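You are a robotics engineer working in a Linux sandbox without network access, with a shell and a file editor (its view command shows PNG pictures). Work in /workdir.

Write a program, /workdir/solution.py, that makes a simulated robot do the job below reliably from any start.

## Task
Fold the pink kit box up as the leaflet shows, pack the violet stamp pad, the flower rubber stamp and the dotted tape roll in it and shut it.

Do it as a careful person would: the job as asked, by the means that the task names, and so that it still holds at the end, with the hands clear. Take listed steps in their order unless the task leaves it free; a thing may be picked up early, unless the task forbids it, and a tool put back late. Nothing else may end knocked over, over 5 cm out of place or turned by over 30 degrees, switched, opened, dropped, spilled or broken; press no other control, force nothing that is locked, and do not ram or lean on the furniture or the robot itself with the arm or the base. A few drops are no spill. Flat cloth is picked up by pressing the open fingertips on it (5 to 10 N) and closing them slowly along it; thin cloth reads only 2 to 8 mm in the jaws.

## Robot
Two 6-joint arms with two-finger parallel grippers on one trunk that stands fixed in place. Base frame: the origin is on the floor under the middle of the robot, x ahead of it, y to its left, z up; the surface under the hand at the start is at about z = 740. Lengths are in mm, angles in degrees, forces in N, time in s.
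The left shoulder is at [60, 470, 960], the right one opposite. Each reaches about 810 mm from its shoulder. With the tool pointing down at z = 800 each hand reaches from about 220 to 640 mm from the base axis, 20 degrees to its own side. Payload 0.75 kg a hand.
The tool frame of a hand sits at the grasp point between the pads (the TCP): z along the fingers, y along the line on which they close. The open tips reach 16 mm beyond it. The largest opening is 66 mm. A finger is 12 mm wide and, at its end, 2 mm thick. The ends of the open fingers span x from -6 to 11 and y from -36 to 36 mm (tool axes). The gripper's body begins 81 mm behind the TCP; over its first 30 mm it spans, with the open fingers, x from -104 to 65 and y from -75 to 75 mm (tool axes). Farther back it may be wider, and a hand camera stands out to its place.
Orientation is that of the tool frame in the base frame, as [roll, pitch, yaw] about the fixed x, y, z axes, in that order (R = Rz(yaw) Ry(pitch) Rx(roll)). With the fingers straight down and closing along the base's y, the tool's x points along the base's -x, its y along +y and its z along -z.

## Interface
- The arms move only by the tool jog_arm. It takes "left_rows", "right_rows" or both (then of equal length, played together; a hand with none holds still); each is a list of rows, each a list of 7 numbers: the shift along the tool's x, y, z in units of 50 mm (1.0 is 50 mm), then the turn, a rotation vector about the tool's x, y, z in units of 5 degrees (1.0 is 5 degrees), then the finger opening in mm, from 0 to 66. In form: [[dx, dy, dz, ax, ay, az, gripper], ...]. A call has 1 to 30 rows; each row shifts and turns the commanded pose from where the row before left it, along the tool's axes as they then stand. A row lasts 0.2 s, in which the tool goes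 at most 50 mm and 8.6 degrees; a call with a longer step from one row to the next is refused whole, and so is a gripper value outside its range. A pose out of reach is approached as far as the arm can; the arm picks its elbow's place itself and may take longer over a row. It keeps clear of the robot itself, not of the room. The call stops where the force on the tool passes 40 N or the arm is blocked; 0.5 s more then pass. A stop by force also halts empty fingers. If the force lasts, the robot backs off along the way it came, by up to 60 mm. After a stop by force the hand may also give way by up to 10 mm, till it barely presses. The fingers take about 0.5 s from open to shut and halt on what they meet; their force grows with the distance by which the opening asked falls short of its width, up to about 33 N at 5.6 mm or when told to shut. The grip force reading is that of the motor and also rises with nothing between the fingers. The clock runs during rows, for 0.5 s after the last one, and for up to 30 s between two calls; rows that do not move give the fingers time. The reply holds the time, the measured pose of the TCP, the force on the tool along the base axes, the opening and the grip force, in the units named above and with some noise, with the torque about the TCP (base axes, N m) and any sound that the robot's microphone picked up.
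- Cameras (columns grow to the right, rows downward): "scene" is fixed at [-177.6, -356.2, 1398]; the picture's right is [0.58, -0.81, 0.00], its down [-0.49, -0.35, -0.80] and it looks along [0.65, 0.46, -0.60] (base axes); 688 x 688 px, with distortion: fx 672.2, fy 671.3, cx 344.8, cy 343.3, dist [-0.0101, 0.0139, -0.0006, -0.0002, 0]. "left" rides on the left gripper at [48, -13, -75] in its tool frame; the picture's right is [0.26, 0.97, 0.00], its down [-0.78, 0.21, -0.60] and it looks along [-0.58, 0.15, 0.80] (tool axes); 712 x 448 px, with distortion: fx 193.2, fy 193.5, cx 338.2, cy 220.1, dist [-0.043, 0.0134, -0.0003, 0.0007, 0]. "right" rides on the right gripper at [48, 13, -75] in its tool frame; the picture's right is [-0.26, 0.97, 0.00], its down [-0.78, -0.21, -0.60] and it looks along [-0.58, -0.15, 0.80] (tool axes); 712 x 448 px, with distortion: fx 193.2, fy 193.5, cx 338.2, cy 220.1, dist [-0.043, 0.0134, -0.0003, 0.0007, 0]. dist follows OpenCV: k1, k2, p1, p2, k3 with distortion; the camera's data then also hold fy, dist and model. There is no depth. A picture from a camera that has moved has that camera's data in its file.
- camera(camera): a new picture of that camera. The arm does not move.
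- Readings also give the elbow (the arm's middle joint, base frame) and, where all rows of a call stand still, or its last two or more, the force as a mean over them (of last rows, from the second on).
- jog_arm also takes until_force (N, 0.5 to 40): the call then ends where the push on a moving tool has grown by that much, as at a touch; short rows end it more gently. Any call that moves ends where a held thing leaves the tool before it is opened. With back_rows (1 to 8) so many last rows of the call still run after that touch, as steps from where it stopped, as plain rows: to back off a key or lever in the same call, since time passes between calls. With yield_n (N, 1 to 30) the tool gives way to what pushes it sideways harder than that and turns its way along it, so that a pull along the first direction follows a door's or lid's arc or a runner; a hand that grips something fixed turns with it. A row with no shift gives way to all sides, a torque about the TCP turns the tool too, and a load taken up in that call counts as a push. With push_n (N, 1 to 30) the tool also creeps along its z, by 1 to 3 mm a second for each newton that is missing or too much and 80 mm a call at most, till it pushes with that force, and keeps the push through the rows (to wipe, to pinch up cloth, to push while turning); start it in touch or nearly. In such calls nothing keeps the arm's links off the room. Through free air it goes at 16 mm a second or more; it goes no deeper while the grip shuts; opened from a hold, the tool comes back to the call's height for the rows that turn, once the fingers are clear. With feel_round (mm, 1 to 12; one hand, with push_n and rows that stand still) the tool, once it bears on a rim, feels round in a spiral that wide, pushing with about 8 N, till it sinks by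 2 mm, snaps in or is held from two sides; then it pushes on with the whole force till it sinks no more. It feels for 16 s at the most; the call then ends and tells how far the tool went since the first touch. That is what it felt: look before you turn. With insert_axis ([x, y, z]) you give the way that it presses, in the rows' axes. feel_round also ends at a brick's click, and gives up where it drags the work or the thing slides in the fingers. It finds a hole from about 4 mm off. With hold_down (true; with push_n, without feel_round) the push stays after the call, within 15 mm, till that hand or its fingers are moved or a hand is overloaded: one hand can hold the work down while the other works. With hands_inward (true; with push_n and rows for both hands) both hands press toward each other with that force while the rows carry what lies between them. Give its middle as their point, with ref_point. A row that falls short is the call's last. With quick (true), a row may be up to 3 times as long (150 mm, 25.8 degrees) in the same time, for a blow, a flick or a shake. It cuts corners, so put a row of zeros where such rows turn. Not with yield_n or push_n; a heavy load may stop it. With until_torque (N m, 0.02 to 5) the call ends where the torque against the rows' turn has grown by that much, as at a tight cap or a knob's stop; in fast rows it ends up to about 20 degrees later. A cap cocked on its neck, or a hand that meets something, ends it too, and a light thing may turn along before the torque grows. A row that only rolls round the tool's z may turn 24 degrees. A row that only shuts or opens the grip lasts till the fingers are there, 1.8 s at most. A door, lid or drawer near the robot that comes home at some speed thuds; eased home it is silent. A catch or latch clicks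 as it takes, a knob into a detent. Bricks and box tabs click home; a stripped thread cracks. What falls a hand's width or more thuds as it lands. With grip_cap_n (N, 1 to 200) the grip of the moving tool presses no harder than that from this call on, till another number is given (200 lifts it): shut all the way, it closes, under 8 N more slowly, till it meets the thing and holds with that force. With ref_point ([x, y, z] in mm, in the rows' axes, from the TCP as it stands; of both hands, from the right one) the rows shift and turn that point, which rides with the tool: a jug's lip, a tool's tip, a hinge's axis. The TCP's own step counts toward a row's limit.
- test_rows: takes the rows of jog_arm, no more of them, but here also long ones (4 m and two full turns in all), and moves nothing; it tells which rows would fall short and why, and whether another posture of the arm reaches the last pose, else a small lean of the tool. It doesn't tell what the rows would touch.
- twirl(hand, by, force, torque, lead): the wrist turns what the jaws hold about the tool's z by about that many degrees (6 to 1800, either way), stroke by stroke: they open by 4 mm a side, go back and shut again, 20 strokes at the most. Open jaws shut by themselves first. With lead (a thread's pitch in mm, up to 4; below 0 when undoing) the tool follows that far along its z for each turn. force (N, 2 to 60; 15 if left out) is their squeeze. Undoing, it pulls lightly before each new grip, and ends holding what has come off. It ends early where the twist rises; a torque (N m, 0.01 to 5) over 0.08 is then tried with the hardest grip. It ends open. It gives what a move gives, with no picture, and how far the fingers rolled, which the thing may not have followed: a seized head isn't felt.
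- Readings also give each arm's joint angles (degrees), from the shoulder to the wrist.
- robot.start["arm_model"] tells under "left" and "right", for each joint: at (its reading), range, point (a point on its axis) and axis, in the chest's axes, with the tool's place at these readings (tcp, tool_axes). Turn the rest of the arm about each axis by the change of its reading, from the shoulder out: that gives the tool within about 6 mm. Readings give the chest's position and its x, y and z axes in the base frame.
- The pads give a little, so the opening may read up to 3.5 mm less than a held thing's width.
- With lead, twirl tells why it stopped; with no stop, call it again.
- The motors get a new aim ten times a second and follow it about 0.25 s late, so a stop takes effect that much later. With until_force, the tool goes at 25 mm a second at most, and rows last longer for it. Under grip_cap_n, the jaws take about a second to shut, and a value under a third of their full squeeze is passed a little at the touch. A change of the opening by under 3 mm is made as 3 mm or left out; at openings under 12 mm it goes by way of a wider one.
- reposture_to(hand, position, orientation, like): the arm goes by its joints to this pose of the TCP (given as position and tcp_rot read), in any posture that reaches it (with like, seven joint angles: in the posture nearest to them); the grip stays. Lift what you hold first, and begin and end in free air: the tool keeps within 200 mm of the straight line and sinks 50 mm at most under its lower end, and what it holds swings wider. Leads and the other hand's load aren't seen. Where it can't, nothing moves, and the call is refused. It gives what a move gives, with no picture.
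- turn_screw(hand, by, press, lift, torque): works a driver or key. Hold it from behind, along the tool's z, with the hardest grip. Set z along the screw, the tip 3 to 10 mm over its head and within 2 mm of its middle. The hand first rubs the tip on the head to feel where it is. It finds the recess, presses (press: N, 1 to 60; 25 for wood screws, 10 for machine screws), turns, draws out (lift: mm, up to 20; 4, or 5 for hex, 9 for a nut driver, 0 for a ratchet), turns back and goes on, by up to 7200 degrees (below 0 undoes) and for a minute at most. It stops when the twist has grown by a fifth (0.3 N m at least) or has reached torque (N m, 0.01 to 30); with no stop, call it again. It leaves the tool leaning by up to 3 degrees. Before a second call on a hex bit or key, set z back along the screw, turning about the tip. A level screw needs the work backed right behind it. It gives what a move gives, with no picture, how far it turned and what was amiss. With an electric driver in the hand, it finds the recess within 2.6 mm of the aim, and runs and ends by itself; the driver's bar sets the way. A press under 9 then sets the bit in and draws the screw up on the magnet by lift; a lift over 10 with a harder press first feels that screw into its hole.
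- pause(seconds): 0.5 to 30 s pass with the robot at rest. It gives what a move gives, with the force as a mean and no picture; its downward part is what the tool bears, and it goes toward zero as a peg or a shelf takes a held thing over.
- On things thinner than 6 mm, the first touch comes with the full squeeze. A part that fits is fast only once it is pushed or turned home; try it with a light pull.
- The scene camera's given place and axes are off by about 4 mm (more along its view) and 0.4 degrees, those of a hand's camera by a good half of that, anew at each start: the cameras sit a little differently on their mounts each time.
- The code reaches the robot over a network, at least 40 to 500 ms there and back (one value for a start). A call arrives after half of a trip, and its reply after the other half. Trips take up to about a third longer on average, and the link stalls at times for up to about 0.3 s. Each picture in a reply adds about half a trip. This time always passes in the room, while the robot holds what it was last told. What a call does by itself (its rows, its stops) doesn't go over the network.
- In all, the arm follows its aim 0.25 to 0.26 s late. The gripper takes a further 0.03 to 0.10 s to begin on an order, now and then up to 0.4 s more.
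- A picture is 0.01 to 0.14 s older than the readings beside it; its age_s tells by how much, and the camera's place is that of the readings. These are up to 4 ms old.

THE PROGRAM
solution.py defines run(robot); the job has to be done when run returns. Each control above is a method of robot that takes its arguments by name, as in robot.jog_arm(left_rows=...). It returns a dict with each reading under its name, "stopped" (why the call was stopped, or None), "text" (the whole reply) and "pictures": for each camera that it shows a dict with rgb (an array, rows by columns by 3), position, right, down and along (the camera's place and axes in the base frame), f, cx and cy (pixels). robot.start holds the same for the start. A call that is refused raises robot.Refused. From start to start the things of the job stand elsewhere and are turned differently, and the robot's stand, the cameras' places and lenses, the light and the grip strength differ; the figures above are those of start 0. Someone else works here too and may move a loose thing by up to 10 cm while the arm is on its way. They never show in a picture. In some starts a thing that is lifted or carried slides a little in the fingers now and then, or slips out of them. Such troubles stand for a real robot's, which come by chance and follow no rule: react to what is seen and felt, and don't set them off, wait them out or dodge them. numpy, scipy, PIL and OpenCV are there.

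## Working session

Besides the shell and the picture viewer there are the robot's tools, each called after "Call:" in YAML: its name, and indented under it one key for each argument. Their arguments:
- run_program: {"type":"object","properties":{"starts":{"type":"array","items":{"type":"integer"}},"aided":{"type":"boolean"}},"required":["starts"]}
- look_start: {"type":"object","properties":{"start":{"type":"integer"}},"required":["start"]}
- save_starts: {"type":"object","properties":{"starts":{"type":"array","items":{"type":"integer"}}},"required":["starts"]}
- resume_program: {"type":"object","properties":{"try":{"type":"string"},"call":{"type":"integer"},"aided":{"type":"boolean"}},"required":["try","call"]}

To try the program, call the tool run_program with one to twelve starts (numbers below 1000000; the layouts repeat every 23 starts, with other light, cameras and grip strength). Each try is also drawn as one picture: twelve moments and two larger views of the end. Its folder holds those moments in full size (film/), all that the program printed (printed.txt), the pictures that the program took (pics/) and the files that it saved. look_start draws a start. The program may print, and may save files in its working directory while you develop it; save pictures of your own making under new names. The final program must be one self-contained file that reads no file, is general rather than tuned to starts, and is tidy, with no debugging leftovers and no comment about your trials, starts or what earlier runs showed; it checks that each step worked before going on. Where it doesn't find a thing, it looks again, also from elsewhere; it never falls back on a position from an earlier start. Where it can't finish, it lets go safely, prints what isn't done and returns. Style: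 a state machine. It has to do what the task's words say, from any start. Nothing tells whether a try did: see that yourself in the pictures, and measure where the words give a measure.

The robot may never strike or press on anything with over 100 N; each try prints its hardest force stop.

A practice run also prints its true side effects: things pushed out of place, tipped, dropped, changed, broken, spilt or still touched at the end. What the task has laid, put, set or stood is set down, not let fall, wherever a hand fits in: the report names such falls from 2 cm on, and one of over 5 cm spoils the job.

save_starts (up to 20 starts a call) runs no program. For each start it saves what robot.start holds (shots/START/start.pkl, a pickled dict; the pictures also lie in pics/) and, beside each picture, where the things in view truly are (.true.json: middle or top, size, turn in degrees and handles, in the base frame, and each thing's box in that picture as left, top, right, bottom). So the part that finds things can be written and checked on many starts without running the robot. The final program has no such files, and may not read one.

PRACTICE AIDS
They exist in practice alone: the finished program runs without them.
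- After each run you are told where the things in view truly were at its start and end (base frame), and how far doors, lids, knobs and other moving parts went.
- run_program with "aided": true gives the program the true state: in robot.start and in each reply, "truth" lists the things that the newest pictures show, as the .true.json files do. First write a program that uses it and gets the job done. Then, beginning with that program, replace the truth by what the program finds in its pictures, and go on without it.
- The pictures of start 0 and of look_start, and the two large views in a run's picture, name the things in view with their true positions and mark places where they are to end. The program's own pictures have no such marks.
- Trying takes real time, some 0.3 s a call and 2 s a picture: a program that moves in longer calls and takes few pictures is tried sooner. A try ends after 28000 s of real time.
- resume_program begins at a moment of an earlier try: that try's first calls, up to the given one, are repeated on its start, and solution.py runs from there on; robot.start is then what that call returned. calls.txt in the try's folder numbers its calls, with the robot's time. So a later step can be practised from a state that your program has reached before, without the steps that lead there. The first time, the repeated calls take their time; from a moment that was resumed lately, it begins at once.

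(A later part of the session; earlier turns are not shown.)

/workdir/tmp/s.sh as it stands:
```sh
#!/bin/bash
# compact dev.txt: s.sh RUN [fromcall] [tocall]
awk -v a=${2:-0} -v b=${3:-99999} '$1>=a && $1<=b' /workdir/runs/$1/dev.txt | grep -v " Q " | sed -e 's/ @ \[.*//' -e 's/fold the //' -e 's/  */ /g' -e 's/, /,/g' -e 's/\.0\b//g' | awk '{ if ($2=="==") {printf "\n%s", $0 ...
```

```bash
cd /workdir; wc -l src/*.py; for s in 8 9; do echo "=== $s"; W=400 tmp/s.sh 055_start$s | tail -n 30; done
```

```text
  261 src/1_geometry.py
  453 src/2_vision.py
  381 src/3_rig.py
  349 src/4_fold.py
  241 src/5_move.py
  223 src/6_job.py
  109 src/tail.py
 2017 total
=== 8

0 == survey 0 | [381,144,-25] (391,147,-25)
39 == place the blank 85 |41 item? stamp pad 0.25 [ 388. -135. 35.] 17 ([390,-135,748],-143,0) |51 STOP stopped in row 6 (right hand): the held thing left the tool; the comma |52 TROUBLE place the blank: the stamp pad is not in the fingers
57 == place the blank 128 |59 item? rubber stamp 0.33 [ 498. -318. 153.] 19 ([498,-318,749],-27,0) |74 moved stamp pad right [ 596. -344.] | [385,115,-6] (392,115,-7) | [391,112,-1] (397,111,-2)
129 == right side 254 | [392,112,-1] rs -0/0 |149 pry | [388,115,-1] rs 12/12.1 |187 sweep 135 | [387,114,0] rs 81/79.9
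191 == left side 417 | [386,113,0] ls -0/0 |197 item? rubber stamp 0.33 [ 496. -314. 154.] 19 ([498,-318,749],-27,0) | [406,112,0] (412,110,-1) |241 pry | [411,110,0] ls 12/13.2 |273 sweep 134 | [411,107,-1] ls 84/82
277 == right back ear 616 | [412,106,0] rbe -0/-0.6 rs 80/79.7 | [412,105,-1] rbe 90/88.4 rs 81/80.1
305 == left back ear 712 | [412,106,-1] lbe 3/-0.8 ls 83/82 | [408,103,0] lbe 88/87.7 ls 82/82.2
331 == right front ear 803 | [405,100,-1] rfe 0/-0.6 rs 81/80.1 |336 item? rubber stamp 0.34 [ 496. -314. 155.] 19 ([498,-318,749],-27,0) | [398,-61,-2] (402,-64,-4) | [399,-57,-2] rfe 73/76.3 rs 83/80.4
387 == left front ear 951 | [399,-57,-2] lfe -1/-0.7 ls 83/82 | [398,-55,-2] lfe 85/87.3 ls 85/82.5
416 == front 1047 | [398,-58,-2] wt -2/-0 |438 pry | [399,-50,-2] wt 12/12.6 |457 STOP stopped in row 6 (right hand): the held thing left the tool; the comma |461 heard: click,click | [405,-57,-2] fw 90/89.5
475 == left wing 1176 | [407,-51,-2] lw 1/1.2 |496 pry | [407,-51,-2] lw 15/15.6 |526 sweep 149 | [406,-52,-3] lw 90/88.8
530 == right wing 1336 | [407,-53,-3] rw 0/0.5 |552 pry | [405,-55,0] rw 17/18.1 |587 sweep 149 | [406,-55,0] rw 94/92.8
591 == flap 1501 | [405,-52,0] f 1/0.1 |612 pry | [406,-59,0] f 17/15.1 |646 sweep 128 | [406,-59,-1] f 81/80.1
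650 == raise the back wall 1657 | [407,-60,-1] bw 0/-0 l -1/0 | [410,-61,-1] bw 16/16 | [408,-60,-1] bw 45/44.9 l 0/0.6
696 == pack the items 1797 | [404,-67,-1] (403,-69,-3) |703 TROUBLE pack the items: a place is out of the right hand's reach
704 == pack the items 1822 | [404,-67,-1] (403,-69,-3) |710 TROUBLE pack the items: a place is out of the right hand's reach
711 == pack the items 1841 | [403,-67,-1] (403,-69,-3) |717 TROUBLE pack the items: a place is out of the right hand's reach
=== 9

0 == survey 0 | [358,116,-37] (363,126,-37)
39 == place the blank 85 |41 item? stamp pad 0.28 [ 401. -178. 205.] 17 ([406,-178,748],25,0) |56 moved stamp pad right [ 524. -316.] |72 moved rubber stamp right [ 540. -228.] |89 moved tape roll right [ 620. -336.] | [382,111,-8] (384,117,-9) | [391,114,-1] (392,121,-2)
144 == right side 286 | [392,115,-2] rs -0/0 |163 pry | [385,116,-1] rs 12/11.8 |200 sweep 135 | [383,116,0] rs 81/80.1
204 == left side 448 | [383,116,0] ls -0/0 | [406,111,0] (407,118,0) |253 pry | [412,109,0] ls 12/13.7 |286 sweep 134 | [412,107,0] ls 83/81.5
290 == right back ear 647 | [414,107,0] rbe -1/-1 rs 80/79.9 | [415,108,-1] rbe 90/87.9 rs 81/80.3
318 == left back ear 743 | [415,108,-1] lbe -1/-0.9 ls 83/81.4 | [392,107,0] (394,114,0) | [392,108,0] lbe 88/88.3 ls 83/81.7
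373 == right front ear 876 | [392,110,0] rfe -0/-1 rs 80/80.3 | [393,-68,-3] (396,-64,-3) | [393,-64,-2] rfe 73/76.5 rs 83/80.6
428 == left front ear 1023 | [393,-64,-2] lfe -2/-0.8 ls 83/81.4 | [393,-63,-2] lfe 86/87.7 ls 85/82
456 == front 1118 | [393,-66,-2] wt -2/-0 |479 pry | [394,-59,-2] wt 13/6.8 |498 STOP stopped in row 6 (right hand): the held thing left the tool; the comma |506 heard: click,click |513 TROUBLE front: a fingertip found nothing to press on
523 == front 1255 |527 fit right 0.58 |527 fit right 0.25 | [395,-58,-4] fw 82/89.5
527 == left wing 1263 |531 fit left 0.58 | [394,-63,-3] lw 2/1.2 |547 pry | [397,-67,-4] lw 15/15 |581 sweep 149 | [396,-67,-5] lw 94/93.1
585 == right wing 1428 | [396,-67,-5] rw 1/0.1 |600 fit right 0.53 | [394,-86,-1] (396,-80,-2) |631 pry | [391,-89,1] rw 17/15.8 |662 sweep 149 | [391,-91,1] rw 99/98.4
666 == flap 1632 | [392,-90,2] f 0/0.1 |688 pry | [393,-106,1] f 18/18.6 |704 fit left 0.63 |719 sweep 128 | [392,-107,1] f 77/76.8
723 == raise the back wall 1786 | [390,-109,0] bw 3/-0 l -3/0 |744 fit left 0.61 | [389,-106,0] bw 19/16.8 |767 fit left 0.7 | [390,-109,0] bw 46/44.4 l -3/0.5
767 == pack the items 1923 |771 fit right 0.62 | [395,-105,1] (393,-101,1) |787 moved stamp pad right [ 395. -103.] |791 fit right 0.59 | [392,-105,0] (393,-101,1) |795 tight carry the rubber stamp ['right','0','0','180.1143348795923'] -0.12 |798 tight carry the rubber stamp ['right','0','0','180.1143348795923'] -0.12 |808 moved rubber stamp right [ 338. -103.] |813 fit right 0.62 | [392,-105,0] (
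817 == pack the items 2047 |820 fit right 0.64 | [395,-105,1] (393,-101,1) |826 fit right 0.69 | [395,-105,1] (393,-101,1) |832 fit right 0.62 | [394,-105,1] (393,-101,1) |838 fit right 0.65 | [394,-105,1] (393,-101,1) |844 fit right 0.67 | [395,-105,1] (393,-101,1) |850 fit right 0.64 | [394,-105,1] (393,-101,1) |856 fit right 0.62 | [394,-105,1] (393,-101,1) |862 fit right 0.7 | [394,-105,1] (39
866 == pack the items 2142 |869 fit right 0.61 | [393,-105,0] (393,-101,1) |872 tight carry the tape roll ['right','60','0','180.37839042043265'] -0.19 |872 TROUBLE pack the items: a place is out of the right hand's reach
```

```bash
cd /workdir; cat src/5_move.py
```

```text
# ---------------------------------------------------------------- moving the items

CARRY_GRIP = 14


def search_region(rig):
    return (distance_to(~rig.table.top) > 24) & (PLAN[..., 0] < 700) & (PLAN[..., 1] < 380)


def sight_item(rig, item, view, reach):
    """Looks for the item within so many mm of where it was, and tells whether it is there."""
    region = search_region(rig)
    if item.place is not None:
        region = region & (norm(PLAN - item.place[:2], axis=-1) < reach)
    share, place, size = item.find(view, rig.tracker.camera(view), rig.table, region)
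    if share > .3:
        item.place, item.size = place, size
    return share > .3


def find_items(rig, items):
    """Looks over the table, from one place after another, until each of the items has been seen."""
    spots = [item.place[:2] for item in items if item.place is not None][:1]
    spots += [(470, -220), (340, -220), (560, -200), rig.tracker.box()[:2, 3], (320, 60), (520, 60), (420, 250)]
    for x, y in spots:
        view = look_down(rig, 'right' if y < 100 else 'left', np.array([x, y, TABLE]), [0, 1, 0], 300)
        items = [item for item in items if not sight_item(rig, item, view, 2000)]
        if not items:
            return
    raise Trouble(f'the {items[0].name} is not to be found')


def to_neighbours(rig, item):
    """A plan of the distance to the other items."""
    return distance_to(on_plan([other.footprint() for other in rig.items
                                if other is not item and other.place is not None]))


def plan_carry(rig, item, goal, yaws, height):
    """The hand, grasp and path that take the item to the goal (a place) at one of the yaws."""
    poses, room, (length, width, _) = rig.tracker.poses(), to_neighbours(rig, item), item.size
    turns = range(0, 360, 30 if item.is_round and length == width else 90 if length == width else 180)
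    opening = min(width + 18, 66)

    def carry(hand, twist, tilt, yaw):
        start = item.pose() @ pose(Rz(rad(twist)))
        R = Ry(rad(tilt)) @ fingers_down([0, 1])
        tip = lowest_tip(R, opening)
        grasp = at(R, [(R @ (tip - [2.5, 0, TIP - 7]))[0], 0, 3 + floor_under(rig, item.place)], tip)
        end = flat_pose(goal[0], goal[1], yaw, TABLE + floor_under(rig, goal) - floor_under(rig, item.place))
        return [T @ grasp for T in (start, up(start, height), up(end, height), end)]

    def rating(hand, *option):
        pick, lifted, over, put = carry(hand, *option)
        tips = [app(T, [(x, y * (w / 2 + 6), 0) for x in (-7, 12) for y in (-1, 1)])
                for T, w in ((pick, opening), (put, width + 10))]
        mark = min(plan_value(room, np.concatenate(tips)[:, :2]).min() / 10 - .4, 1.06)
        swung = deg(norm(turn_of(pick[:3, :3].T @ put[:3, :3])))
        way = [between(lifted, over, t) for t in (0, .25, .5, .75, 1)]
        path = [(T, opening, poses) for T in (pick, *way)] + [(put, width + 10, poses)]
        return min(mark, rate(rig, hand, path, fingers_clear=True)) if swung < 130 else -9
    hand, *option = choose(product(HANDS, turns, (0, -15, 15, -30, 30), yaws), rating,
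                           lambda hand, twist, tilt, yaw: abs(tilt) / 100 + .15 * (hand == 'left'),
                           'carry the ' + item.name)
    return hand, opening, carry(hand, *option)


def floor_under(rig, place):
    return 2 * HALF * bool(plan_value(np.float32(on_plan(outlines(rig.tracker.poses()))), [place[:2]])[0] > .5)


def move_item(rig, item, goal, yaws, height):
    """Picks the item up, carries it the given height over the table and sets it down at the goal."""
    hand, opening, (pick, lifted, over, put) = plan_carry(rig, item, goal, yaws, height)
    for _ in range(4):
        looked_with, place = hand, item.place
        travel(rig, hand, pick @ pose(p=[-25, 0, -70]), 66)
        if not sight_item(rig, item, rig.snap(hand), 130):
            raise Trouble(f'the {item.name} is not where it was')
        hand, opening, (pick, lifted, over, put) = plan_carry(rig, item, goal, yaws, height)
        if hand == looked_with and norm(item.place[:2] - place[:2]) < 20:
            break
    else:
        raise Trouble(f'the {item.name} is not seen clearly')
    if deg(norm(turn_of(rig.aim(hand)[:3, :3].T @ pick[:3, :3]))) > 40:
        travel(rig, hand, up(pick, 60), 66)
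    rig.go(hand, up(pick, item.size[2] + 8), grip=opening, free=True)
    rig.go(hand, pick, step=6)
    if rig.miss(hand)[2] > 6:
        raise Trouble(f'a finger came down on the {item.name}')
    rig.jaws(hand, 0, rows=7, cap=CARRY_GRIP)

    def check_grip():
        if not -7 < rig.opening(hand) - item.size[1] < 4:
            raise Trouble(f'the {item.name} is not in the fingers')
    check_grip()
    rig.go(hand, lifted, step=10)
    check_grip()
    rig.go(hand, over, step=18, free=True)
    item.place = np.array([*goal[:2], yaw_of(put @ inv(pick) @ item.pose())])
    check_grip()
    rig.go(hand, up(put, 14), step=10)
    rig.settle(hand, 1)
    rig.go(hand, up(put, -1.5), step=4)
    rig.jaws(hand, item.size[1] + 11)
    rig.go(hand, up(put, 10), up(put, 60))
    return hand


def is_packed(rig, item):
    """Whether the item lies in the box, clear of where the lid's wings and flap and the other items go."""
    corners = app(inv(rig.tracker.box()), item.footprint())
    x, y = corners[:, 0], corners[:, 1]
    return abs(x.mean() - item.slot[0]) < 7 and np.abs(x).max() < 82 and -54 < y.min() and y.max() < 62


# ---------------------------------------------------------------- moving the blank

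MIDDLE = np.array([0, 58., 0])      # of the flat blank
# where the base lies for the work on each part, and how far off it may be along x and y
STATIONS = {'right side': (390, 110, 12, 25), 'left side': (404, 110, 10, 30), 'back ears': (395, 110, 20, 25),
            'front': (390, -70, 14, 28), 'lid': (397, -85, 13, 35)}
DRAG_SPOTS = [('lid', 0, 150), ('inner wall', 0, -150), ('base', 0, 0), ('lid', 0, 220), ('front wall', 0, -95),
              *[(panel, x * way, y) for way in (-1, 1)
                for panel, x, y in (('lid', 70, 150), ('lid', 70, 220), ('front wall', 70, -95))],
              ('right side', 118, 0), ('left side', -118, 0)]


def station(part):
    """The box's pose for the work on a part: square to the robot."""
    return flat_pose(*STATIONS[part][:2], 0, TABLE + HALF)


def slid(A, B, t):
    """The pose part of the way from A to B, turning about the blank's middle."""
    return at(between(A, B, t)[:3, :3], app(A, MIDDLE) * (1 - t) + app(B, MIDDLE) * t, MIDDLE)


def trail(rig, poses):
    """The cells of the plan that the card passes over on its way through the poses."""
    shapes = outlines(panel_poses(np.eye(4), rig.tracker.angles()))
    way = [slid(A, B, t) for A, B in zip(poses, poses[1:]) for t in np.linspace(0, 1, 5)]
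    return on_plan([app(T, points) for T in way for points in shapes])


def route(rig, goal):
    """The poses by which the box goes to the goal; a long turn is made in stages, where there is room."""
    box = rig.tracker.box()
    yaw = yaw_of(box)
    if abs(yaw) < 48:
        return [box, goal]
    others = rig.table.taken | ~rig.table.top & (PLAN[..., 0] > rig.table.edge + 100)
    others = distance_to(others & (to_neighbours(rig, None) > 25)) < 12

    def staged(x, y, whole):
        yaws = np.linspace(whole, 0, int(abs(whole) / 40) + 2)[:-1]
        return [box, *[at(Rz(rad(a)), [x, y, box[2, 3]], MIDDLE) for a in yaws], goal]
    options = product(np.arange(rig.table.edge + 70, 470, 25), range(-60, 181, 40), (yaw, yaw - 360 * np.sign(yaw)))
    way = staged(*min(options, key=lambda o: (trail(rig, staged(*o)) & others).sum() + abs(o[2]) / 10
                      + abs(o[0] - 400) / 4 + norm(app(box, MIDDLE)[:2] - o[:2]) / 10))
    return way if norm(way[1][:3, 3] - box[:3, 3]) > 30 else [box] + way[2:]


def clear_the_way(rig, poses):
    """Sets aside the items that the card or the hands would meet from here until the front wall is up."""
    front = station('front')
    busy = trail(rig, poses + [station('left side')][:int(rig.angle('left side') < 45)])
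    if rig.angle('front wall') < 20:
        lane = [(-95, 100), (-95, -190), (-30, -200), (-30, -330), (30, -330), (30, -200), (95, -190), (95, 100)]
        busy |= on_plan([app(front, np.c_[lane, np.zeros(8)])])
    room = distance_to(busy)
    for _ in range(6):
        due = [item for item in rig.items if plan_value(room, item.footprint()[:, :2]).min() < 14]
        if not due:
            return
        item = due[0]
        blocked = (rig.table.taken & (to_neighbours(rig, None) > 25)) | ~rig.table.top
        spare = np.min([room - 18, to_neighbours(rig, item) - 28, distance_to(blocked) - 16], 0) - item.radius()
        score = np.minimum(spare, 8) * 25 - norm(PLAN - [front[0, 3] + 130, -310], axis=-1)
        score -= 5 * np.maximum(norm(PLAN - shoulder('right')[:2], axis=-1) - 580, 0)
        goal = PLAN[np.unravel_index(score.argmax(), score.shape)]
        rig.table.taken &= distance_to(on_plan([item.footprint()])) > 25
        move_item(rig, item, goal, range(0, 360, 45), 45 if rig.angle('left side') < 10 else 70)
        find_items(rig, [item])
    raise Trouble('there is no room for the items')


def drag(rig, goal):
    """Slides the box to the goal with a fingertip of each hand pressed on it."""
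    box, tip, force = rig.tracker.box(), np.array([11, 0, TIP]), 8
    spots = [(x, y, HALF) for panel, x, y in DRAG_SPOTS if all(abs(rig.angle(n)) < 6 for n in lineage(panel))]

    def fingertip(hand, place):
        tilt = np.clip((norm((place - shoulder(hand))[:2]) - 480) / 5.5, 8, 42)
        return pointing(bearing(hand, place), tilt), place, tip

    def rating(*pair):
        ends = np.array([app(T, pair) for T in (box, slid(box, goal, .5), goal)])
        marks = [rate(rig, hand, [(at(*fingertip(hand, p)), 8, None) for p in ends[:, i]])
                 for i, hand in enumerate(HANDS)]
        return min(*marks, (ends[:, 0, 1] - ends[:, 1, 1]).min() / 60 - 2, (ends[..., 0].min() - rig.table.edge) / 30)
    pair = choose(product(spots, spots), rating,
                  lambda a, b: (spots.index(a) + spots.index(b)) / 100, 'slide the box')
    for hand, spot in zip(HANDS, pair):
        travel(rig, hand, up(at(*fingertip(hand, app(rig.tracker.box(), spot))), 30), 8)
        rig.see(hand, 2)
        touch(rig, hand, *fingertip(hand, app(rig.tracker.box(), spot)), force)
    box = rig.tracker.box()
    tracks, rows = {}, int(norm(app(goal, pair) - app(box, pair), axis=1).max() / 8) + 3
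    for hand in HANDS:
        spot = app(inv(box) @ rig.aim(hand), tip)
        way = [app(slid(box, goal, t), spot) for t in np.linspace(0, 1, rows)]
        tracks[hand] = [(rig.joints(hand, at(*fingertip(hand, b))), 8, force * (DOWN + .35 * unit(b - a)))
                        for a, b in zip(way, way[1:])]
    rig.play(tracks)
    rig.tracker.place(goal)
    rig.tracker.loosen(6)
    for hand in HANDS:
        unhold(rig, hand)


def bring_to(rig, part):
    """Brings the box to the station for a part, unless it is near enough."""
    goal, slack = station(part), STATIONS[part][2:]
    for attempt in range(12):
        box = rig.tracker.box()
        off = goal[:3, 3] - box[:3, 3]
        if (np.abs(off[:2]) < slack).all() and abs(yaw_of(box)) < 5:
            return
        way = route(rig, goal)
        if not attempt and rig.angle('front wall') < 20:
            find_items(rig, rig.items)
            clear_the_way(rig, way)
        if len(way) == 2:           # the card slips a little under the fingertips, so go past the goal
            way[1] = flat_pose(*(goal[:2, 3] + .13 * off[:2]), -.1 * yaw_of(box), box[2, 3])
        drag(rig, way[1])
        park(rig, 'right')
        inspect(rig, 'left', [MIDDLE[:2]], 1, 330)
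    raise Trouble('the box does not come to its place')
```

```bash
cd /workdir; cat src/6_job.py; for s in 10 12 14; do echo "=== $s"; W=600 tmp/s.sh 055_start$s | grep -E "place the blank|pack"; done
```

```text
# ---------------------------------------------------------------- the states of the job

# For each panel that is pried and swept: its station, the spots that it is seen from, how it is pried (inset,
# place along the crease, side) and swept (place, lean, tilt, side), the angles that it is taken to at first and
# at most, its least and wanted set, and where the box is held.
FOLDS = {
    'right side': dict(station='right side', seen=([(0, 0), (125, 0)], 0), pry=(11, 45, 1), sweep=(45, 5, 10, -1),
                       tops=(135, 141), sets=(77, 81), held=[('base', x, y) for x in (-30, 0) for y in (-50, -25)]),
    'left side': dict(station='left side', seen=([(0, 0), (-125, 0)], 0), pry=(11, -45, -1), sweep=(-45, 10, 0, -1),
                      tops=(134, 141), sets=(77, 81), held=[('base', x, y) for x in (30, 0) for y in (-50, -25)]),
    'left wing': dict(station='lid', seen=([(0, 195), (-115, 195)], 0), pry=(18, -215, 1), sweep=(-215, 10, 0, -1),
                      tops=(149, 170), sets=(87, 91), held=[('lid', x, y) for x in (0, 30, 60) for y in (140, 165)]),
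    'right wing': dict(station='lid', seen=([(0, 195), (115, 195)], 0), pry=(18, 218, 1), sweep=(215, 10, 20, 1),
                       tops=(149, 170), sets=(87, 91), held=[('lid', x, y) for x in (-40, 0) for y in (140, 165)]),
    'flap': dict(station='lid', seen=([(0, 165), (0, 280)], 1), pry=(18, 0, 1), sweep=(-40, 20, 0, 1),
                 tops=(128, 150), sets=(70, 78), held=[('lid', x, y) for x in (-40, 0, 30) for y in (140, 165)]),
}
CALIBRATION = [((340, 110, 940), 50, 0, 0), ((400, 30, 880), 60, 25, 50),
               ((330, 60, 870), 80, 20, -50), ((420, 100, 860), 30, 10, 0)]


def balance(rig, view):
    """Sets a camera's white balance so that the card has its known colour."""
    card = view.paint(rig.tracker.camera(view), outlines(rig.tracker.poses())) * (view.card > .5)
    colour = np.median(view.rgb[card > 0], axis=0)
    rig.gains[view.hand] = rig.gains[view.hand] * CARD_COLOUR * colour.sum() / colour


def survey(rig):
    """Finds the blank, learns the arms' errors from it, and maps the table."""
    park(rig, *HANDS)
    views = []
    for hand, way in ('left', 1), ('right', -1):
        view = find_box(rig, hand, fingers=True)
        balance(rig, view)
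        for (x, y, z), toward, tilt, roll in CALIBRATION:
            middle = np.clip(app(rig.tracker.box(), MIDDLE)[1] - 90, 0, 70)
            travel(rig, hand, pose(pointing(-toward * way, tilt, roll * way), [x, y * way + middle, z]), 66)
            if not rig.tracker.update(rig.snap(hand), fingers=True):
                find_box(rig, hand, fingers=True)
        for x, y in (300, 170), (500, 170), (430, 340):
            views.append(look_down(rig, hand, np.array([x, y * way, TABLE]), [0, 1, 0], 320))
            rig.tracker.update(views[-1])
        park(rig, hand)
    inspect(rig, 'left', [MIDDLE[:2]], 1, 330)
    rig.table = Table(rig.tracker, views)


def fold_panel(rig, name):
    """Folds a side wall, a wing or the flap until it stays at its angle."""
    way, top = FOLDS[name], None
    (first, most), (least, wanted) = way['tops'], way['sets']
    for attempt in range(8):
        inspect(rig, 'left', *way['seen'], 220, {name: (0, 105)})
        angle = rig.angle(name)
        if angle >= least or top == most and angle > least - 7:
            return
        bring_to(rig, way['station'])
        if angle < (20 if top else 9):
            pry(rig, 'left', attempt, name, *way['pry'])
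            top = None
        else:
            top = min(top + (wanted - angle) / KEEPS, most) if top and angle > 60 else first
            sweep(rig, 'left', name, *way['sweep'], top, way['held'])
    raise Trouble(f'the {name} does not stay up')


def fold_ear(rig, name, wanted):
    """Turns an ear inward until it stays at about the wanted angle."""
    hand, side, part, panel = ('left', -1, 'back ears', 'front wall') if 'back' in name else (
        'right', 1, 'front', 'back wall')
    for _ in range(3):
        inspect(rig, hand, [(0, -40 * side)], 0, 240, {name: (0, 90), PANELS[name][0]: (60, 96)})
        if rig.angle(name) > wanted - 12:
            return
        bring_to(rig, part)
        twist_ear(rig, hand, name, side, wanted / KEEPS, [(panel, x, 105 * side) for x in (0, -40, 40)])
    raise Trouble(f'the {name} does not stay in')


def fold_front(rig):
    """Raises the front wall and rolls the wall top and inner wall over the ears until the tabs click."""
    for attempt in range(8):
        flat = rig.angle('front wall') < 20
        inspect(rig, 'right', [(0, -50), (0, -150)], 1, 240, {'wall top': (0, 30)} if flat else {'front wall': (25, 90)})
        if rig.angle('front wall') > 80 and rig.clicks:
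            return
        bring_to(rig, 'front')
        if flat and rig.angle('wall top') < 7:
            pry(rig, 'right', attempt, 'wall top', 7, 0, -1, top=35)
        else:
            roll_front(rig, 'right', ROLL if flat else REROLL)
            lock_front(rig, 'right')
    raise Trouble('the tabs do not click')


def inspect_lid(rig, hand, lid=(-6, 6)):
    return inspect(rig, hand, [(0, 70)], 1, 330, {'back wall': (0, 90), 'lid': lid})


def raise_back(rig):
    """Stands the back wall up, with the lid on it, and holds it there until it has taken its set."""
    inspect_lid(rig, 'left')
    if rig.angle('back wall') > 33:
        return
    bring_to(rig, 'lid')
    F = rig.tracker.crease('back wall')
    hold(rig, 'right', [('base', x, y) for y in (0, -20) for x in (0, 30, -30)], lid_path(F, (15, 0), (90, 8))[::3],
         panel_poses(rig.tracker.box(), {**rig.tracker.angles(), 'back wall': 90}))
    for _ in range(3):
        if rig.angle('back wall') + .7 * rig.angle('lid') < 9:
            lift_lid(rig, 'left')
            inspect(rig, 'left', [(0, 190)], 0, 260, {'back wall': (0, 30)})
    if rig.angle('back wall') < 7:
        raise Trouble('the lid does not stay off the table')
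    push_lid(rig, 'left', get_behind_lid(rig, 'left'), (90, 8))
    rig.tracker.expect('back wall', 45, 6)
    rig.wait(30)
    push_lid(rig, 'left', (90, 8), (35, 0))
    rig.go('left', pose(p=F[:3, 0] * 35) @ rig.aim('left'))
    park(rig, 'left')
    unhold(rig, 'right')
    park(rig, 'right')
    inspect_lid(rig, 'left')
    if rig.angle('back wall') < 28:
        raise Trouble('the back wall has not come up')


def pack(rig):
    """Puts the items in the box, side by side, and sees that each lies in its place."""
    for _ in range(8):
        view = inspect(rig, 'right', [(0, -10)], 0, 250)
        due = [item for item in rig.items if not (sight_item(rig, item, view, 2000) and is_packed(rig, item))]
        if not due:
            return
        inside_box = [item for item in due if item.place is not None and floor_under(rig, item.place)]
        item, box = (inside_box or due)[0], rig.tracker.box()
        find_items(rig, [item])
        if not is_packed(rig, item):
            yaws = (90, 270) if item.size[0] > 50 or item.size[1] < 30 else (0, 180)
            move_item(rig, item, app(box, [*item.slot, 0]), [yaw_of(box) + yaw for yaw in yaws], 68)
    raise Trouble('the items do not lie in their places')


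def shut(rig):
    """Brings the lid over with its wings inside the side walls, tucks the flap in and presses the lid home."""
    for _ in range(3):
        inspect(rig, 'right', [(0, 40), (-110, 0)], 1, 300, {'lid': (0, 90), 'back wall': (30, 90)})
        slope = 180 - rig.angle('back wall') - rig.angle('lid')
        if slope < 6:
            return
        if slope > 16:
            steady(rig, 'right')
            back, lid = get_behind_lid(rig, 'left')
            push_lid(rig, 'left', (back, lid), (90, min(lid + 4, 49)), (90, 51))
            tuck(rig, 'right')
            push_lid(rig, 'left', (90, 77), (90, 90))
        else:
            push_lid(rig, 'left', get_behind_lid(rig, 'left'), (90, 90))
        press_lid(rig, 'left')
        park(rig, 'left')
    raise Trouble('the lid does not stay shut')


def let_go(rig):
    """Takes the load off both hands, frees the fingers and draws the hands back, the one that holds the box last."""
    for hand in sorted(HANDS, key=lambda hand: hand == rig.holder):
        for _ in range(3):
            try:
                T = rig.now(hand)
                if T[2, 3] < above_all(rig, T)[2, 3]:
                    rig.go(hand, T)
                    if rig.opening(hand) > rig.arms[hand].grip + 1:
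                        rig.jaws(hand, min(rig.opening(hand) + 20, 66))
                    rig.go(hand, up(T @ pose(p=[0, 0, -20]), 10), step=8)
                park(rig, hand)
                break
            except Trouble:
                continue


# state: what it does, with what; each leads to the next
STATES = {
    'survey': (survey,),
    'place the blank': (bring_to, 'right side'),
    'fold the right side': (fold_panel, 'right side'),
    'fold the left side': (fold_panel, 'left side'),
    'fold the right back ear': (fold_ear, 'right back ear', 88),
    'fold the left back ear': (fold_ear, 'left back ear', 88),
    'fold the right front ear': (fold_ear, 'right front ear', 77),
    'fold the left front ear': (fold_ear, 'left front ear', 88),
    'fold the front': (fold_front,),
    'fold the left wing': (fold_panel, 'left wing'),
    'fold the right wing': (fold_panel, 'right wing'),
    'fold the flap': (fold_panel, 'flap'),
    'raise the back wall': (raise_back,),
    'pack the items': (pack,),
    'shut the lid': (shut,),
}
TRIES = 5


def work(rig, state):
    """Runs the state machine from the given state on."""
    names, troubles = list(STATES) + ['done'], Counter()
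    while state != 'done':
        action, *arguments = STATES[state]
        try:
            action(rig, *arguments)
            state = names[names.index(state) + 1]
        except (Trouble, rig.robot.Refused) as trouble:
            print(f'{state}: {trouble}')
            let_go(rig)
            troubles[state] += 1
            if troubles[state] == TRIES:
                print('Not done:', ', '.join(names[names.index(state):-1]))
                return
    let_go(rig)
    print('The box is folded, packed and shut.')


def run(robot):
    work(Rig(robot), 'survey')
=== 10
40 == place the blank 98 |42 item? stamp pad 0.26 [ 365. -236. 51.] 17 ([361,-235,748],-129,0) |44 item? rubber stamp 0.33 [ 271. -116. 64.] 19 ([267,-116,749],64,0) |57 moved stamp pad right [ 608. -332.] |73 moved rubber stamp right [ 504. -340.] | [387,107,0] (385,108,1)
698 == pack the items 1824 | [394,-84,-2] (390,-84,-2) |705 TROUBLE pack the items: a place is out of the right hand's reach
706 == pack the items 1849 | [394,-84,-2] (390,-84,-2) |712 TROUBLE pack the items: a place is out of the right hand's reach
713 == pack the items 1868 | [394,-84,-1] (390,-84,-2) |719 TROUBLE pack the items: a place is out of the right hand's reach
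=== 12
38 == place the blank 84 |55 moved stamp pad right [ 552. -280.] |71 moved rubber stamp right [ 652. -296.] | [388,106,1] (394,106,2)
685 == pack the items 1849 | [385,-108,0] (387,-108,0) |705 moved stamp pad right [ 385. -105.] | [384,-108,0] (386,-108,0) |714 TROUBLE pack the items: a place is out of the right hand's reach
715 == pack the items 1922 | [383,-107,0] (386,-108,0) |723 TROUBLE pack the items: a place is out of the right hand's reach
724 == pack the items 1943 | [383,-107,0] (386,-108,0) |732 TROUBLE pack the items: a place is out of the right hand's reach
=== 14
40 == place the blank 95 |55 moved stamp pad right [ 524. -316.] |71 moved rubber stamp right [ 564. -224.] |87 moved tape roll right [ 520. -400.] | [390,105,1] (400,115,2)
678 == pack the items 1767 | [396,-76,-1] (399,-75,-2) |682 item? tape roll 0.26 [ 524. -406. 0.] 18 ([527,-401,749],-4,0) |689 TROUBLE pack the items: a place is out of the right hand's reach
692 == pack the items 1803 | [396,-76,-1] (399,-75,-2) |695 item? tape roll 0.32 [ 524. -402. 0.] 18 ([527,-401,749],-4,0) |698 TROUBLE pack the items: a place is out of the right hand's reach
701 == pack the items 1824 | [396,-76,-1] (399,-75,-2) |704 item? tape roll 0.3 [ 522. -402. 0.] 18 ([527,-401,749],-4,0) |707 TROUBLE pack the items: a place is out of the right hand's reach
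```

```bash
cd /workdir; cat src/3_rig.py
```

```text
# ---------------------------------------------------------------- driving the soft arms

STIFFNESS = np.array([73, 276, 260, 62, 100, 60.])      # of the joints, N m per radian
PARK = {'left': pose(pointing(-20, 0), [280, 400, 1020]), 'right': pose(pointing(20, 0), [280, -400, 1020])}
FULL_GRIP = 200


def lead(q, way):
    """How far the command has to lead joints that move the given ways, for friction and sag."""
    out = UPPER_ARM[0] * np.cos(q[1]) + UPPER_ARM[1] * np.sin(q[1])
    friction = np.array([.22, .36 + .0017 * abs(out), .48, .13, .13, .13])
    return rad(friction * way + [0, -.1 - .0007 * out, -.07, 0, 0, 0])


class Arm:
    """What an arm was last told: the commanded pose, and the joints, grip and push that were meant."""

    def __init__(self, hand, reading):
        self.hand, self.grip = hand, float(np.clip(reading[hand + '_gripper_width'], 0, 66))
        self.start_over(reading)

    def start_over(self, reading):
        self.command, self.goal, self.push = read_pose(reading, self.hand), self.joints(reading), ZERO
        self.pull, self.way, self.run = self.goal, np.zeros(6), np.zeros(6)

    def joints(self, reading):
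        coarse, fine = read_joints(reading, self.hand), ik(self.hand, read_pose(reading, self.hand))
        return fine if fine is not None and np.abs(fine - coarse).max() < .005 else coarse

    def command_for(self, q, push):
        """The pose to ask for so that the arm gets to q and its fingertips push with the given force."""
        T, points, axes = chain(self.hand, q)
        pull = q + np.cross(axes, app(T, [0, 0, 16]) - points) @ push / 1000 / STIFFNESS
        moved = np.abs(pull - self.pull) > rad(.04)
        way = np.where(moved, np.sign(pull - self.pull), self.way)
        self.run = np.where(way == self.way, self.run, 0) + np.abs(pull - self.pull) * moved
        self.way, self.pull = way, np.where(moved, pull, self.pull)
        return fk(self.hand, pull + lead(q, way))

    def learn(self, reading):
        """After a move through free air: puts the joints' miss down to our record of the command."""
        miss = self.goal - self.joints(reading)
        if np.abs(miss[[3, 5]]).max() > rad(.8):
            miss[[3, 5]] = miss[[3, 5]].sum() / 2 * np.cos(self.goal[4])
        miss = .8 * np.where(self.run > rad(.1), miss, 0)
        self.command = self.command @ inv(fk(self.hand, self.goal)) @ fk(self.hand, self.goal - miss)
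        self.pull = self.pull - miss


class Rig:
    """The robot and all that is known of the scene. Poses here are true ones, not the arms' readings."""

    def __init__(self, robot):
        self.robot, self.reading, self.tracker = robot, robot.start, Tracker()
        self.arms = {hand: Arm(hand, robot.start) for hand in HANDS}
        self.gains = {hand: np.ones(3) for hand in HANDS}
        self.table, self.items = None, kit_items()
        self.clicks, self.holder = 0, None

    def now(self, hand):
        return self.tracker.true_pose(hand, read_joints(self.reading, hand), read_pose(self.reading, hand))

    def aim(self, hand):
        return fk(hand, self.arms[hand].goal + self.tracker.offsets(hand))

    def miss(self, hand):
        return app(self.now(hand), PAD) - app(self.aim(hand), PAD)

    def opening(self, hand):
        return self.reading[hand + '_gripper_width']

    def pressing(self, hand):
        return self.arms[hand].push.any()

    def angle(self, name):
        return self.tracker.angles()[name]

    def joints(self, hand, T):
        q = ik(hand, T)
        if q is None or q[4] < rad(6):
            raise Trouble(f'a place is out of the {hand} hand\'s reach')
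        return q - self.tracker.offsets(hand)

    def play(self, tracks, free=False, restarts=4, **options):
        """Runs tracks (hand: rows of joints, grip and push) of the same length together."""
        steps, last = [], {hand: self.arms[hand].command for hand in tracks}
        for i in range(len(next(iter(tracks.values())))):
            new = {hand: self.arms[hand].command_for(track[i][0], track[i][2]) for hand, track in tracks.items()}
            moves = [inv(last[hand]) @ new[hand] for hand in tracks]
            parts = 1 + int(max(max(norm(D[:3, 3]) / 49, deg(norm(turn_of(D[:3, :3]))) / 8.4) for D in moves))
            steps += [(i, {hand: between(last[hand], new[hand], (j + 1) / parts) for hand in tracks})
                      for j in range(parts)]
            last = new
        for first in range(0, len(steps), 30):
            batch, rows = steps[first:first + 30], {hand + '_rows': [] for hand in tracks}
            for (i, step), hand in product(batch, tracks):
                arm = self.arms[hand]
                D = inv(arm.command) @ step[hand]
                arm.command, (arm.goal, arm.grip, arm.push) = step[hand], tracks[hand][i]
                rows[hand + '_rows'].append(np.r_[D[:3, 3] / 50, deg(turn_of(D[:3, :3])) / 5, arm.grip].tolist())
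            self.take(self.robot.jog_arm(**rows, **options))
            why = self.reading['stopped']
            if why:                 # a stop puts both arms' commands where the hands are
                held = {hand: (arm.goal, arm.grip, arm.push) for hand, arm in self.arms.items() if self.pressing(hand)}
                for arm in self.arms.values():
                    arm.start_over(self.reading)
                if 'left the tool' not in why or not restarts:
                    raise Trouble('a move was stopped')
                row = re.search(r'row (\d+)', why)
                i = batch[min(int(row.group(1)), len(batch)) - 1 if row else -1][0]
                rest = {hand: track[i:] for hand, track in tracks.items()}
                still = {hand: [row] * len(next(iter(rest.values()))) for hand, row in held.items()}
                return self.play({**still, **rest}, free, restarts - 1, **options)
        for hand in tracks:
            if norm(self.miss(hand)) > 35:
                raise Trouble(f'the {hand} hand is held back')
            if free and not self.pressing(hand):
                self.arms[hand].learn(self.reading)

    def take(self, reading):
        self.reading = reading
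        self.clicks += sum(line.count('click') for line in reading['text'].splitlines() if line.startswith('heard'))

    def follow(self, hand, path, **options):
        """Runs a path: rows of pose, grip and push."""
        self.play({hand: [(self.joints(hand, T), grip, push) for T, grip, push in path]}, **options)

    def go(self, hand, *goals, grip=None, push=ZERO, step=15, **options):
        """Goes in straight lines through the poses, easing into the last."""
        poses, A = [], self.aim(hand)
        for k, B in enumerate(goals):
            length = norm(A[:3, 3] - B[:3, 3])
            n = int(np.ceil(max(length / step, deg(norm(turn_of(A[:3, :3].T @ B[:3, :3]))) / 6, 1)))
            shares = list(np.arange(1, n + 1) / n)
            if k == len(goals) - 1 and length / n > 5:
                shares.insert(-1, 1 - .3 / n)
            poses += [between(A, B, t) for t in shares]
            A = B
        self.follow(hand, [(T, self.arms[hand].grip if grip is None else grip, push) for T in poses], **options)

    def jaws(self, hand, grip, rows=3, cap=FULL_GRIP):
        self.follow(hand, [(self.aim(hand), grip, ZERO)] * rows, grip_cap_n=cap)

    def swing(self, hand, T, grip=None):
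        """A track to the pose that is straight in the joints."""
        arm, q = self.arms[hand], self.joints(hand, T)
        n = max(1, int(np.ceil((np.abs(q - arm.goal) / rad([3, 3, 3, 6, 6, 7])).max())))
        return [(arm.goal + (q - arm.goal) * t / n, arm.grip if grip is None else grip, ZERO)
                for t in [*range(1, n), n - .4, n - .1, n]]

    def settle(self, hand, tries=2):
        arm = self.arms[hand]
        for _ in range(tries):
            if norm(self.miss(hand)) > .7:
                arm.pull, arm.run = arm.joints(self.reading), np.zeros(6)
                self.play({hand: [(arm.goal, arm.grip, arm.push)]}, free=True)

    def wait(self, seconds):
        self.take(self.robot.pause(seconds=seconds))

    def snap(self, hand):
        return View(hand, self.robot.camera(camera=hand)['pictures'][hand], self.reading, self.gains[hand])

    def see(self, hand, slide=1.5):
        """Corrects the box's place from where the hand is."""
        self.tracker.loosen(slide)
        view = self.snap(hand)
        if not self.tracker.update(view) and self.tracker.has_moved(view):
            raise Trouble('the box is not where it was')


# ---------------------------------------------------------------- choosing poses

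def hand_balls(hand, opening):
    """Balls (x, y, z, radius) that fill the hand's body and then its fingers, in tool axes."""
    camera = -15 if hand == 'left' else 15
    balls = [(x, y, z, 12) for x in (-13, 18) for y in (-63, -32, 0, 32, 63) for z in (-93, -105)]
    balls += [(55, camera, -86, 15), (38, camera, -98, 10)] + [(0, 0, z, 32) for z in (-135, -165, -200)]
    balls += [(x, y, z, 15) for x in (-45, -68, -89) for y in (-11, 11) for z in (-107, -127)]
    finger = ((-11, 17, -45, 12), (9, 17, -45, 12), (0, 20, -68, 14), (-5, 11, -20, 8), (7, 11, -20, 8))
    balls += [(x, side * (opening / 2 + y), z, r) for side in (-1, 1) for x, y, z, r in finger]
    return np.array(balls, float)


def arm_balls(hand, q, opening):
    """Balls that fill the hand and the forearm; the last 15 are the fingers' and the forearm's."""
    (T, points, _), balls = chain(hand, q), hand_balls(hand, opening)
    forearm = [[*(points[3] + t * (points[2] - points[3])), 36] for t in (.15, .35, .55, .8, 1)]
    return np.r_[np.c_[app(T, balls[:, :3]), balls[:, 3]], forearm]


def arm_now(rig, hand):
    return arm_balls(hand, read_joints(rig.reading, hand) + rig.tracker.offsets(hand), rig.opening(hand))


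def swept(rig, hand, path):
    return np.concatenate([arm_balls(hand, rig.joints(hand, T) + rig.tracker.offsets(hand), opening)
                           for T, opening, *_ in path])


def gap(A, B):
    return (norm(A[:, None, :3] - B[None, :, :3], axis=2) - A[:, None, 3] - B[None, :, 3]).min()


def card_gap(poses, balls):
    gaps = []
    for name, T in poses.items():
        p = app(inv(T), balls[:, :3])
        beyond = np.maximum(np.maximum(RIMS[name].min(0) - p, p - RIMS[name].max(0)), 0)
        gaps.append((norm(beyond, axis=1) - balls[:, 3]).min() - HALF)
    return min(gaps)


def room_gap(rig, balls):
    """The least distance to the table, the robot's stand and the leaflet, which leans away."""
    x, z, r = balls[:, 0], balls[:, 2], balls[:, 3]
    gaps = np.minimum(z - TABLE, np.hypot(np.maximum(x - 178, 0), np.maximum(z - 835, 0)))
    if rig.table:
        gaps = np.minimum(gaps, plan_value(rig.table.to_leaflet, balls[:, :2]) + .25 * (z - TABLE))
    return (gaps - r).min()


def comfort(q):
    """1 or more well away from the joints' limits and a straight wrist or elbow; 0 at the least that works."""
    d = deg(q)
    return min((d[4] - 13) / 14, (122 - d[4]) / 10, (d[2] - 28) / 22, (170 - d[2]) / 10, (68 - d[1]) / 8,
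               (125 - abs(d[3])) / 25, (168 - abs(d[5])) / 15)


def rate(rig, hand, path, avoid=None, fingers_clear=False):
    """Rates rows of pose, opening and panels to keep off (or None): about 1 if easy, under 0 if not to be done."""
    marks = []
    for T, opening, panels in path:
        q = ik(hand, T)
        if q is None:
            return -9
        marks.append(comfort(q - rig.tracker.offsets(hand) * [1, 1, 1, 0, 1, 0]))
        if marks[-1] < 0:
            return marks[-1] - 1
        balls = arm_balls(hand, q, opening)
        marks.append((room_gap(rig, balls) - 1) / 8)
        if panels:
            marks.append((card_gap(panels, balls if fingers_clear else balls[:-15]) - 3) / 12)
        if avoid is not None:
            marks.append((gap(balls, avoid) - 4) / 20)
    return min(min(marks), 1) + .02 * min(np.mean(marks), 3)


def choose(options, rating, cost, purpose):
    """The option with the best rating less its cost."""
    best, top, mark = None, -np.inf, -9
    for option in sorted(options, key=lambda o: cost(*o)):
        if 1.06 - cost(*option) <= top:
            break
        value = rating(*option)
        if value - cost(*option) > top:
            best, top, mark = option, value - cost(*option), value
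    if mark < -.6:
        raise Trouble('there is no way to ' + purpose)
    return best


# ---------------------------------------------------------------- plain moves and looks

def above_all(rig, T):
    """The pose, raised if need be to the height at which a hand travels."""
    top = max(points[:, 2].max() for points in outlines(rig.tracker.poses()))
    return up(T, max(0, max(850, top + 50) - T[2, 3]))


def rise(rig, hand):
    high = above_all(rig, rig.aim(hand))
    if high[2, 3] > rig.aim(hand)[2, 3] + 1:
        rig.go(hand, high, step=25)


def park(rig, *hands):
    for hand in hands:
        if norm(rig.aim(hand)[:3, 3] - PARK[hand][:3, 3]) > 40:
            rise(rig, hand)
            rig.play({hand: rig.swing(hand, PARK[hand])}, free=True)


def travel(rig, hand, T, grip):
    """Goes over the top of the box to the pose; an idle other hand makes way."""
    rise(rig, hand)
    high, other = above_all(rig, T), arm_now(rig, OTHER[hand])
    way = [q + rig.tracker.offsets(hand) for q, _, _ in rig.swing(hand, high) + rig.swing(hand, T)[-1:]]
    if not rig.pressing(OTHER[hand]) and min(gap(arm_balls(hand, q, 66), other) for q in way) < 60:
        park(rig, OTHER[hand])
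    rig.play({hand: rig.swing(hand, high, grip)}, free=True)
    if high[2, 3] > T[2, 3] + 1:
        rig.go(hand, T, step=25, free=True)


def touch(rig, hand, R, place, tip, force):
    """Comes down on the place until the tip stalls, and presses; gives how much higher the tip stands."""
    goal = at(R, place, tip)
    rig.go(hand, up(goal, 3), step=6)
    height = app(rig.now(hand), tip)[2] - place[2]
    for depth in np.arange(1, -10, -2.):
        rig.go(hand, up(goal, depth))
        before, height = height, app(rig.now(hand), tip)[2] - place[2]
        if before - height < .7 and height - depth > 1.2:
            rig.go(hand, up(goal, height), push=DOWN * force)
            return height
    raise Trouble('a fingertip found nothing to press on')


def hold(rig, hand, spots, path, panels=None):
    """Presses the box down on one of the spots (panel, x, y), clear of the other hand's path."""
    avoid, poses, grip = swept(rig, OTHER[hand], path), rig.tracker.poses(), 12

    def contact(k, toward, tilt, roll):
        R = pointing(toward, tilt) @ Rz(rad(roll))
        return R, app(poses[spots[k][0]], [*spots[k][1:], HALF]), lowest_tip(R, grip)

    def rating(*option):
        T = at(*contact(*option))
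        return rate(rig, hand, [(T, grip, panels or poses), (T, grip, poses), (up(T, 60), grip, None)], avoid)
    bearings = np.arange(0, 121, 30) * (-1 if hand == 'left' else 1)
    option = choose(product(range(len(spots)), bearings, (10, 20, 30, 40), (0, 180)), rating,
                    lambda k, toward, tilt, roll: tilt / 300 + k / 100, 'hold the box down')
    travel(rig, hand, up(at(*contact(*option)), 12), grip)
    rig.holder = hand
    touch(rig, hand, *contact(*option), 24)


def unhold(rig, hand, height=20):
    T = rig.aim(hand)
    rig.go(hand, T)
    rig.go(hand, up(T, height), step=8)


def look_down(rig, hand, target, across, distance):
    """A picture of the target from above, with its long side along the given direction."""
    b, poses = rad(bearing(hand, target)), rig.tracker.poses()
    avoid = arm_now(rig, OTHER[hand]) if rig.pressing(OTHER[hand]) else None

    def vantage(tilt, flip, twist, farther):
        R = turn(rad(tilt) * np.array([np.sin(b), -np.cos(b), 0])) @ fingers_down(Rz(rad(flip + twist)) @ across)
        return at(R, target, np.array([48, 0, -75]) + (distance + farther) * np.array([-.14, 0, .99]))
    option = choose(product((0, 10, 20, 30, 40), (0, 180), (0, -25, 25), (0, 40, 80, -40)),
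                    lambda *o: rate(rig, hand, [(up(vantage(*o), dz), 66, poses) for dz in (0, -15)], avoid, True),
                    lambda tilt, flip, twist, farther: tilt / 120 + abs(twist) / 150 + abs(farther) / 250, 'look')
    travel(rig, hand, vantage(*option), 66)
    return rig.snap(hand)


def inspect(rig, hand, spots, axis, distance, hinges=None):
    """Looks down on spots of the blank, finds the box again and measures the hinges (name: range)."""
    tracker, hinges = rig.tracker, hinges or {}
    for attempt in range(3):
        box = tracker.box()
        views = [look_down(rig, hand, app(box, [*spot, 0]), box[:3, axis], distance + 50 * attempt) for spot in spots]
        before = tracker.x.copy(), tracker.P.copy()
        tracker.match(views, hinges)
        if any([tracker.update(view) for view in views]):
            return views[0]
        tracker.x, tracker.P = before
        if attempt and not rig.pressing(OTHER[hand]):
            find_box(rig, hand, hinges)
    raise Trouble('the box does not look as it should')


def find_box(rig, hand, hinges=None, fingers=False):
    """Searches the table for the box, from one place after another."""
    tracker = rig.tracker
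    x, y = np.clip(tracker.box()[:2, 3], [350, -100], [450, 150])
    for dx, dy in (0, 40), (70, 0), (-60, 0), (0, -100), (0, 150):
        view = look_down(rig, hand, np.array([x + dx, y + dy, TABLE]), [0, 1, 0], 350)
        before = tracker.x.copy(), tracker.P.copy()
        tracker.search(view)
        tracker.match([view], hinges or {})
        tracker.loosen(10)
        if tracker.update(view, fingers) and view.fit > .65:
            return view
        tracker.x, tracker.P = before
    raise Trouble('the box is not to be found')
```

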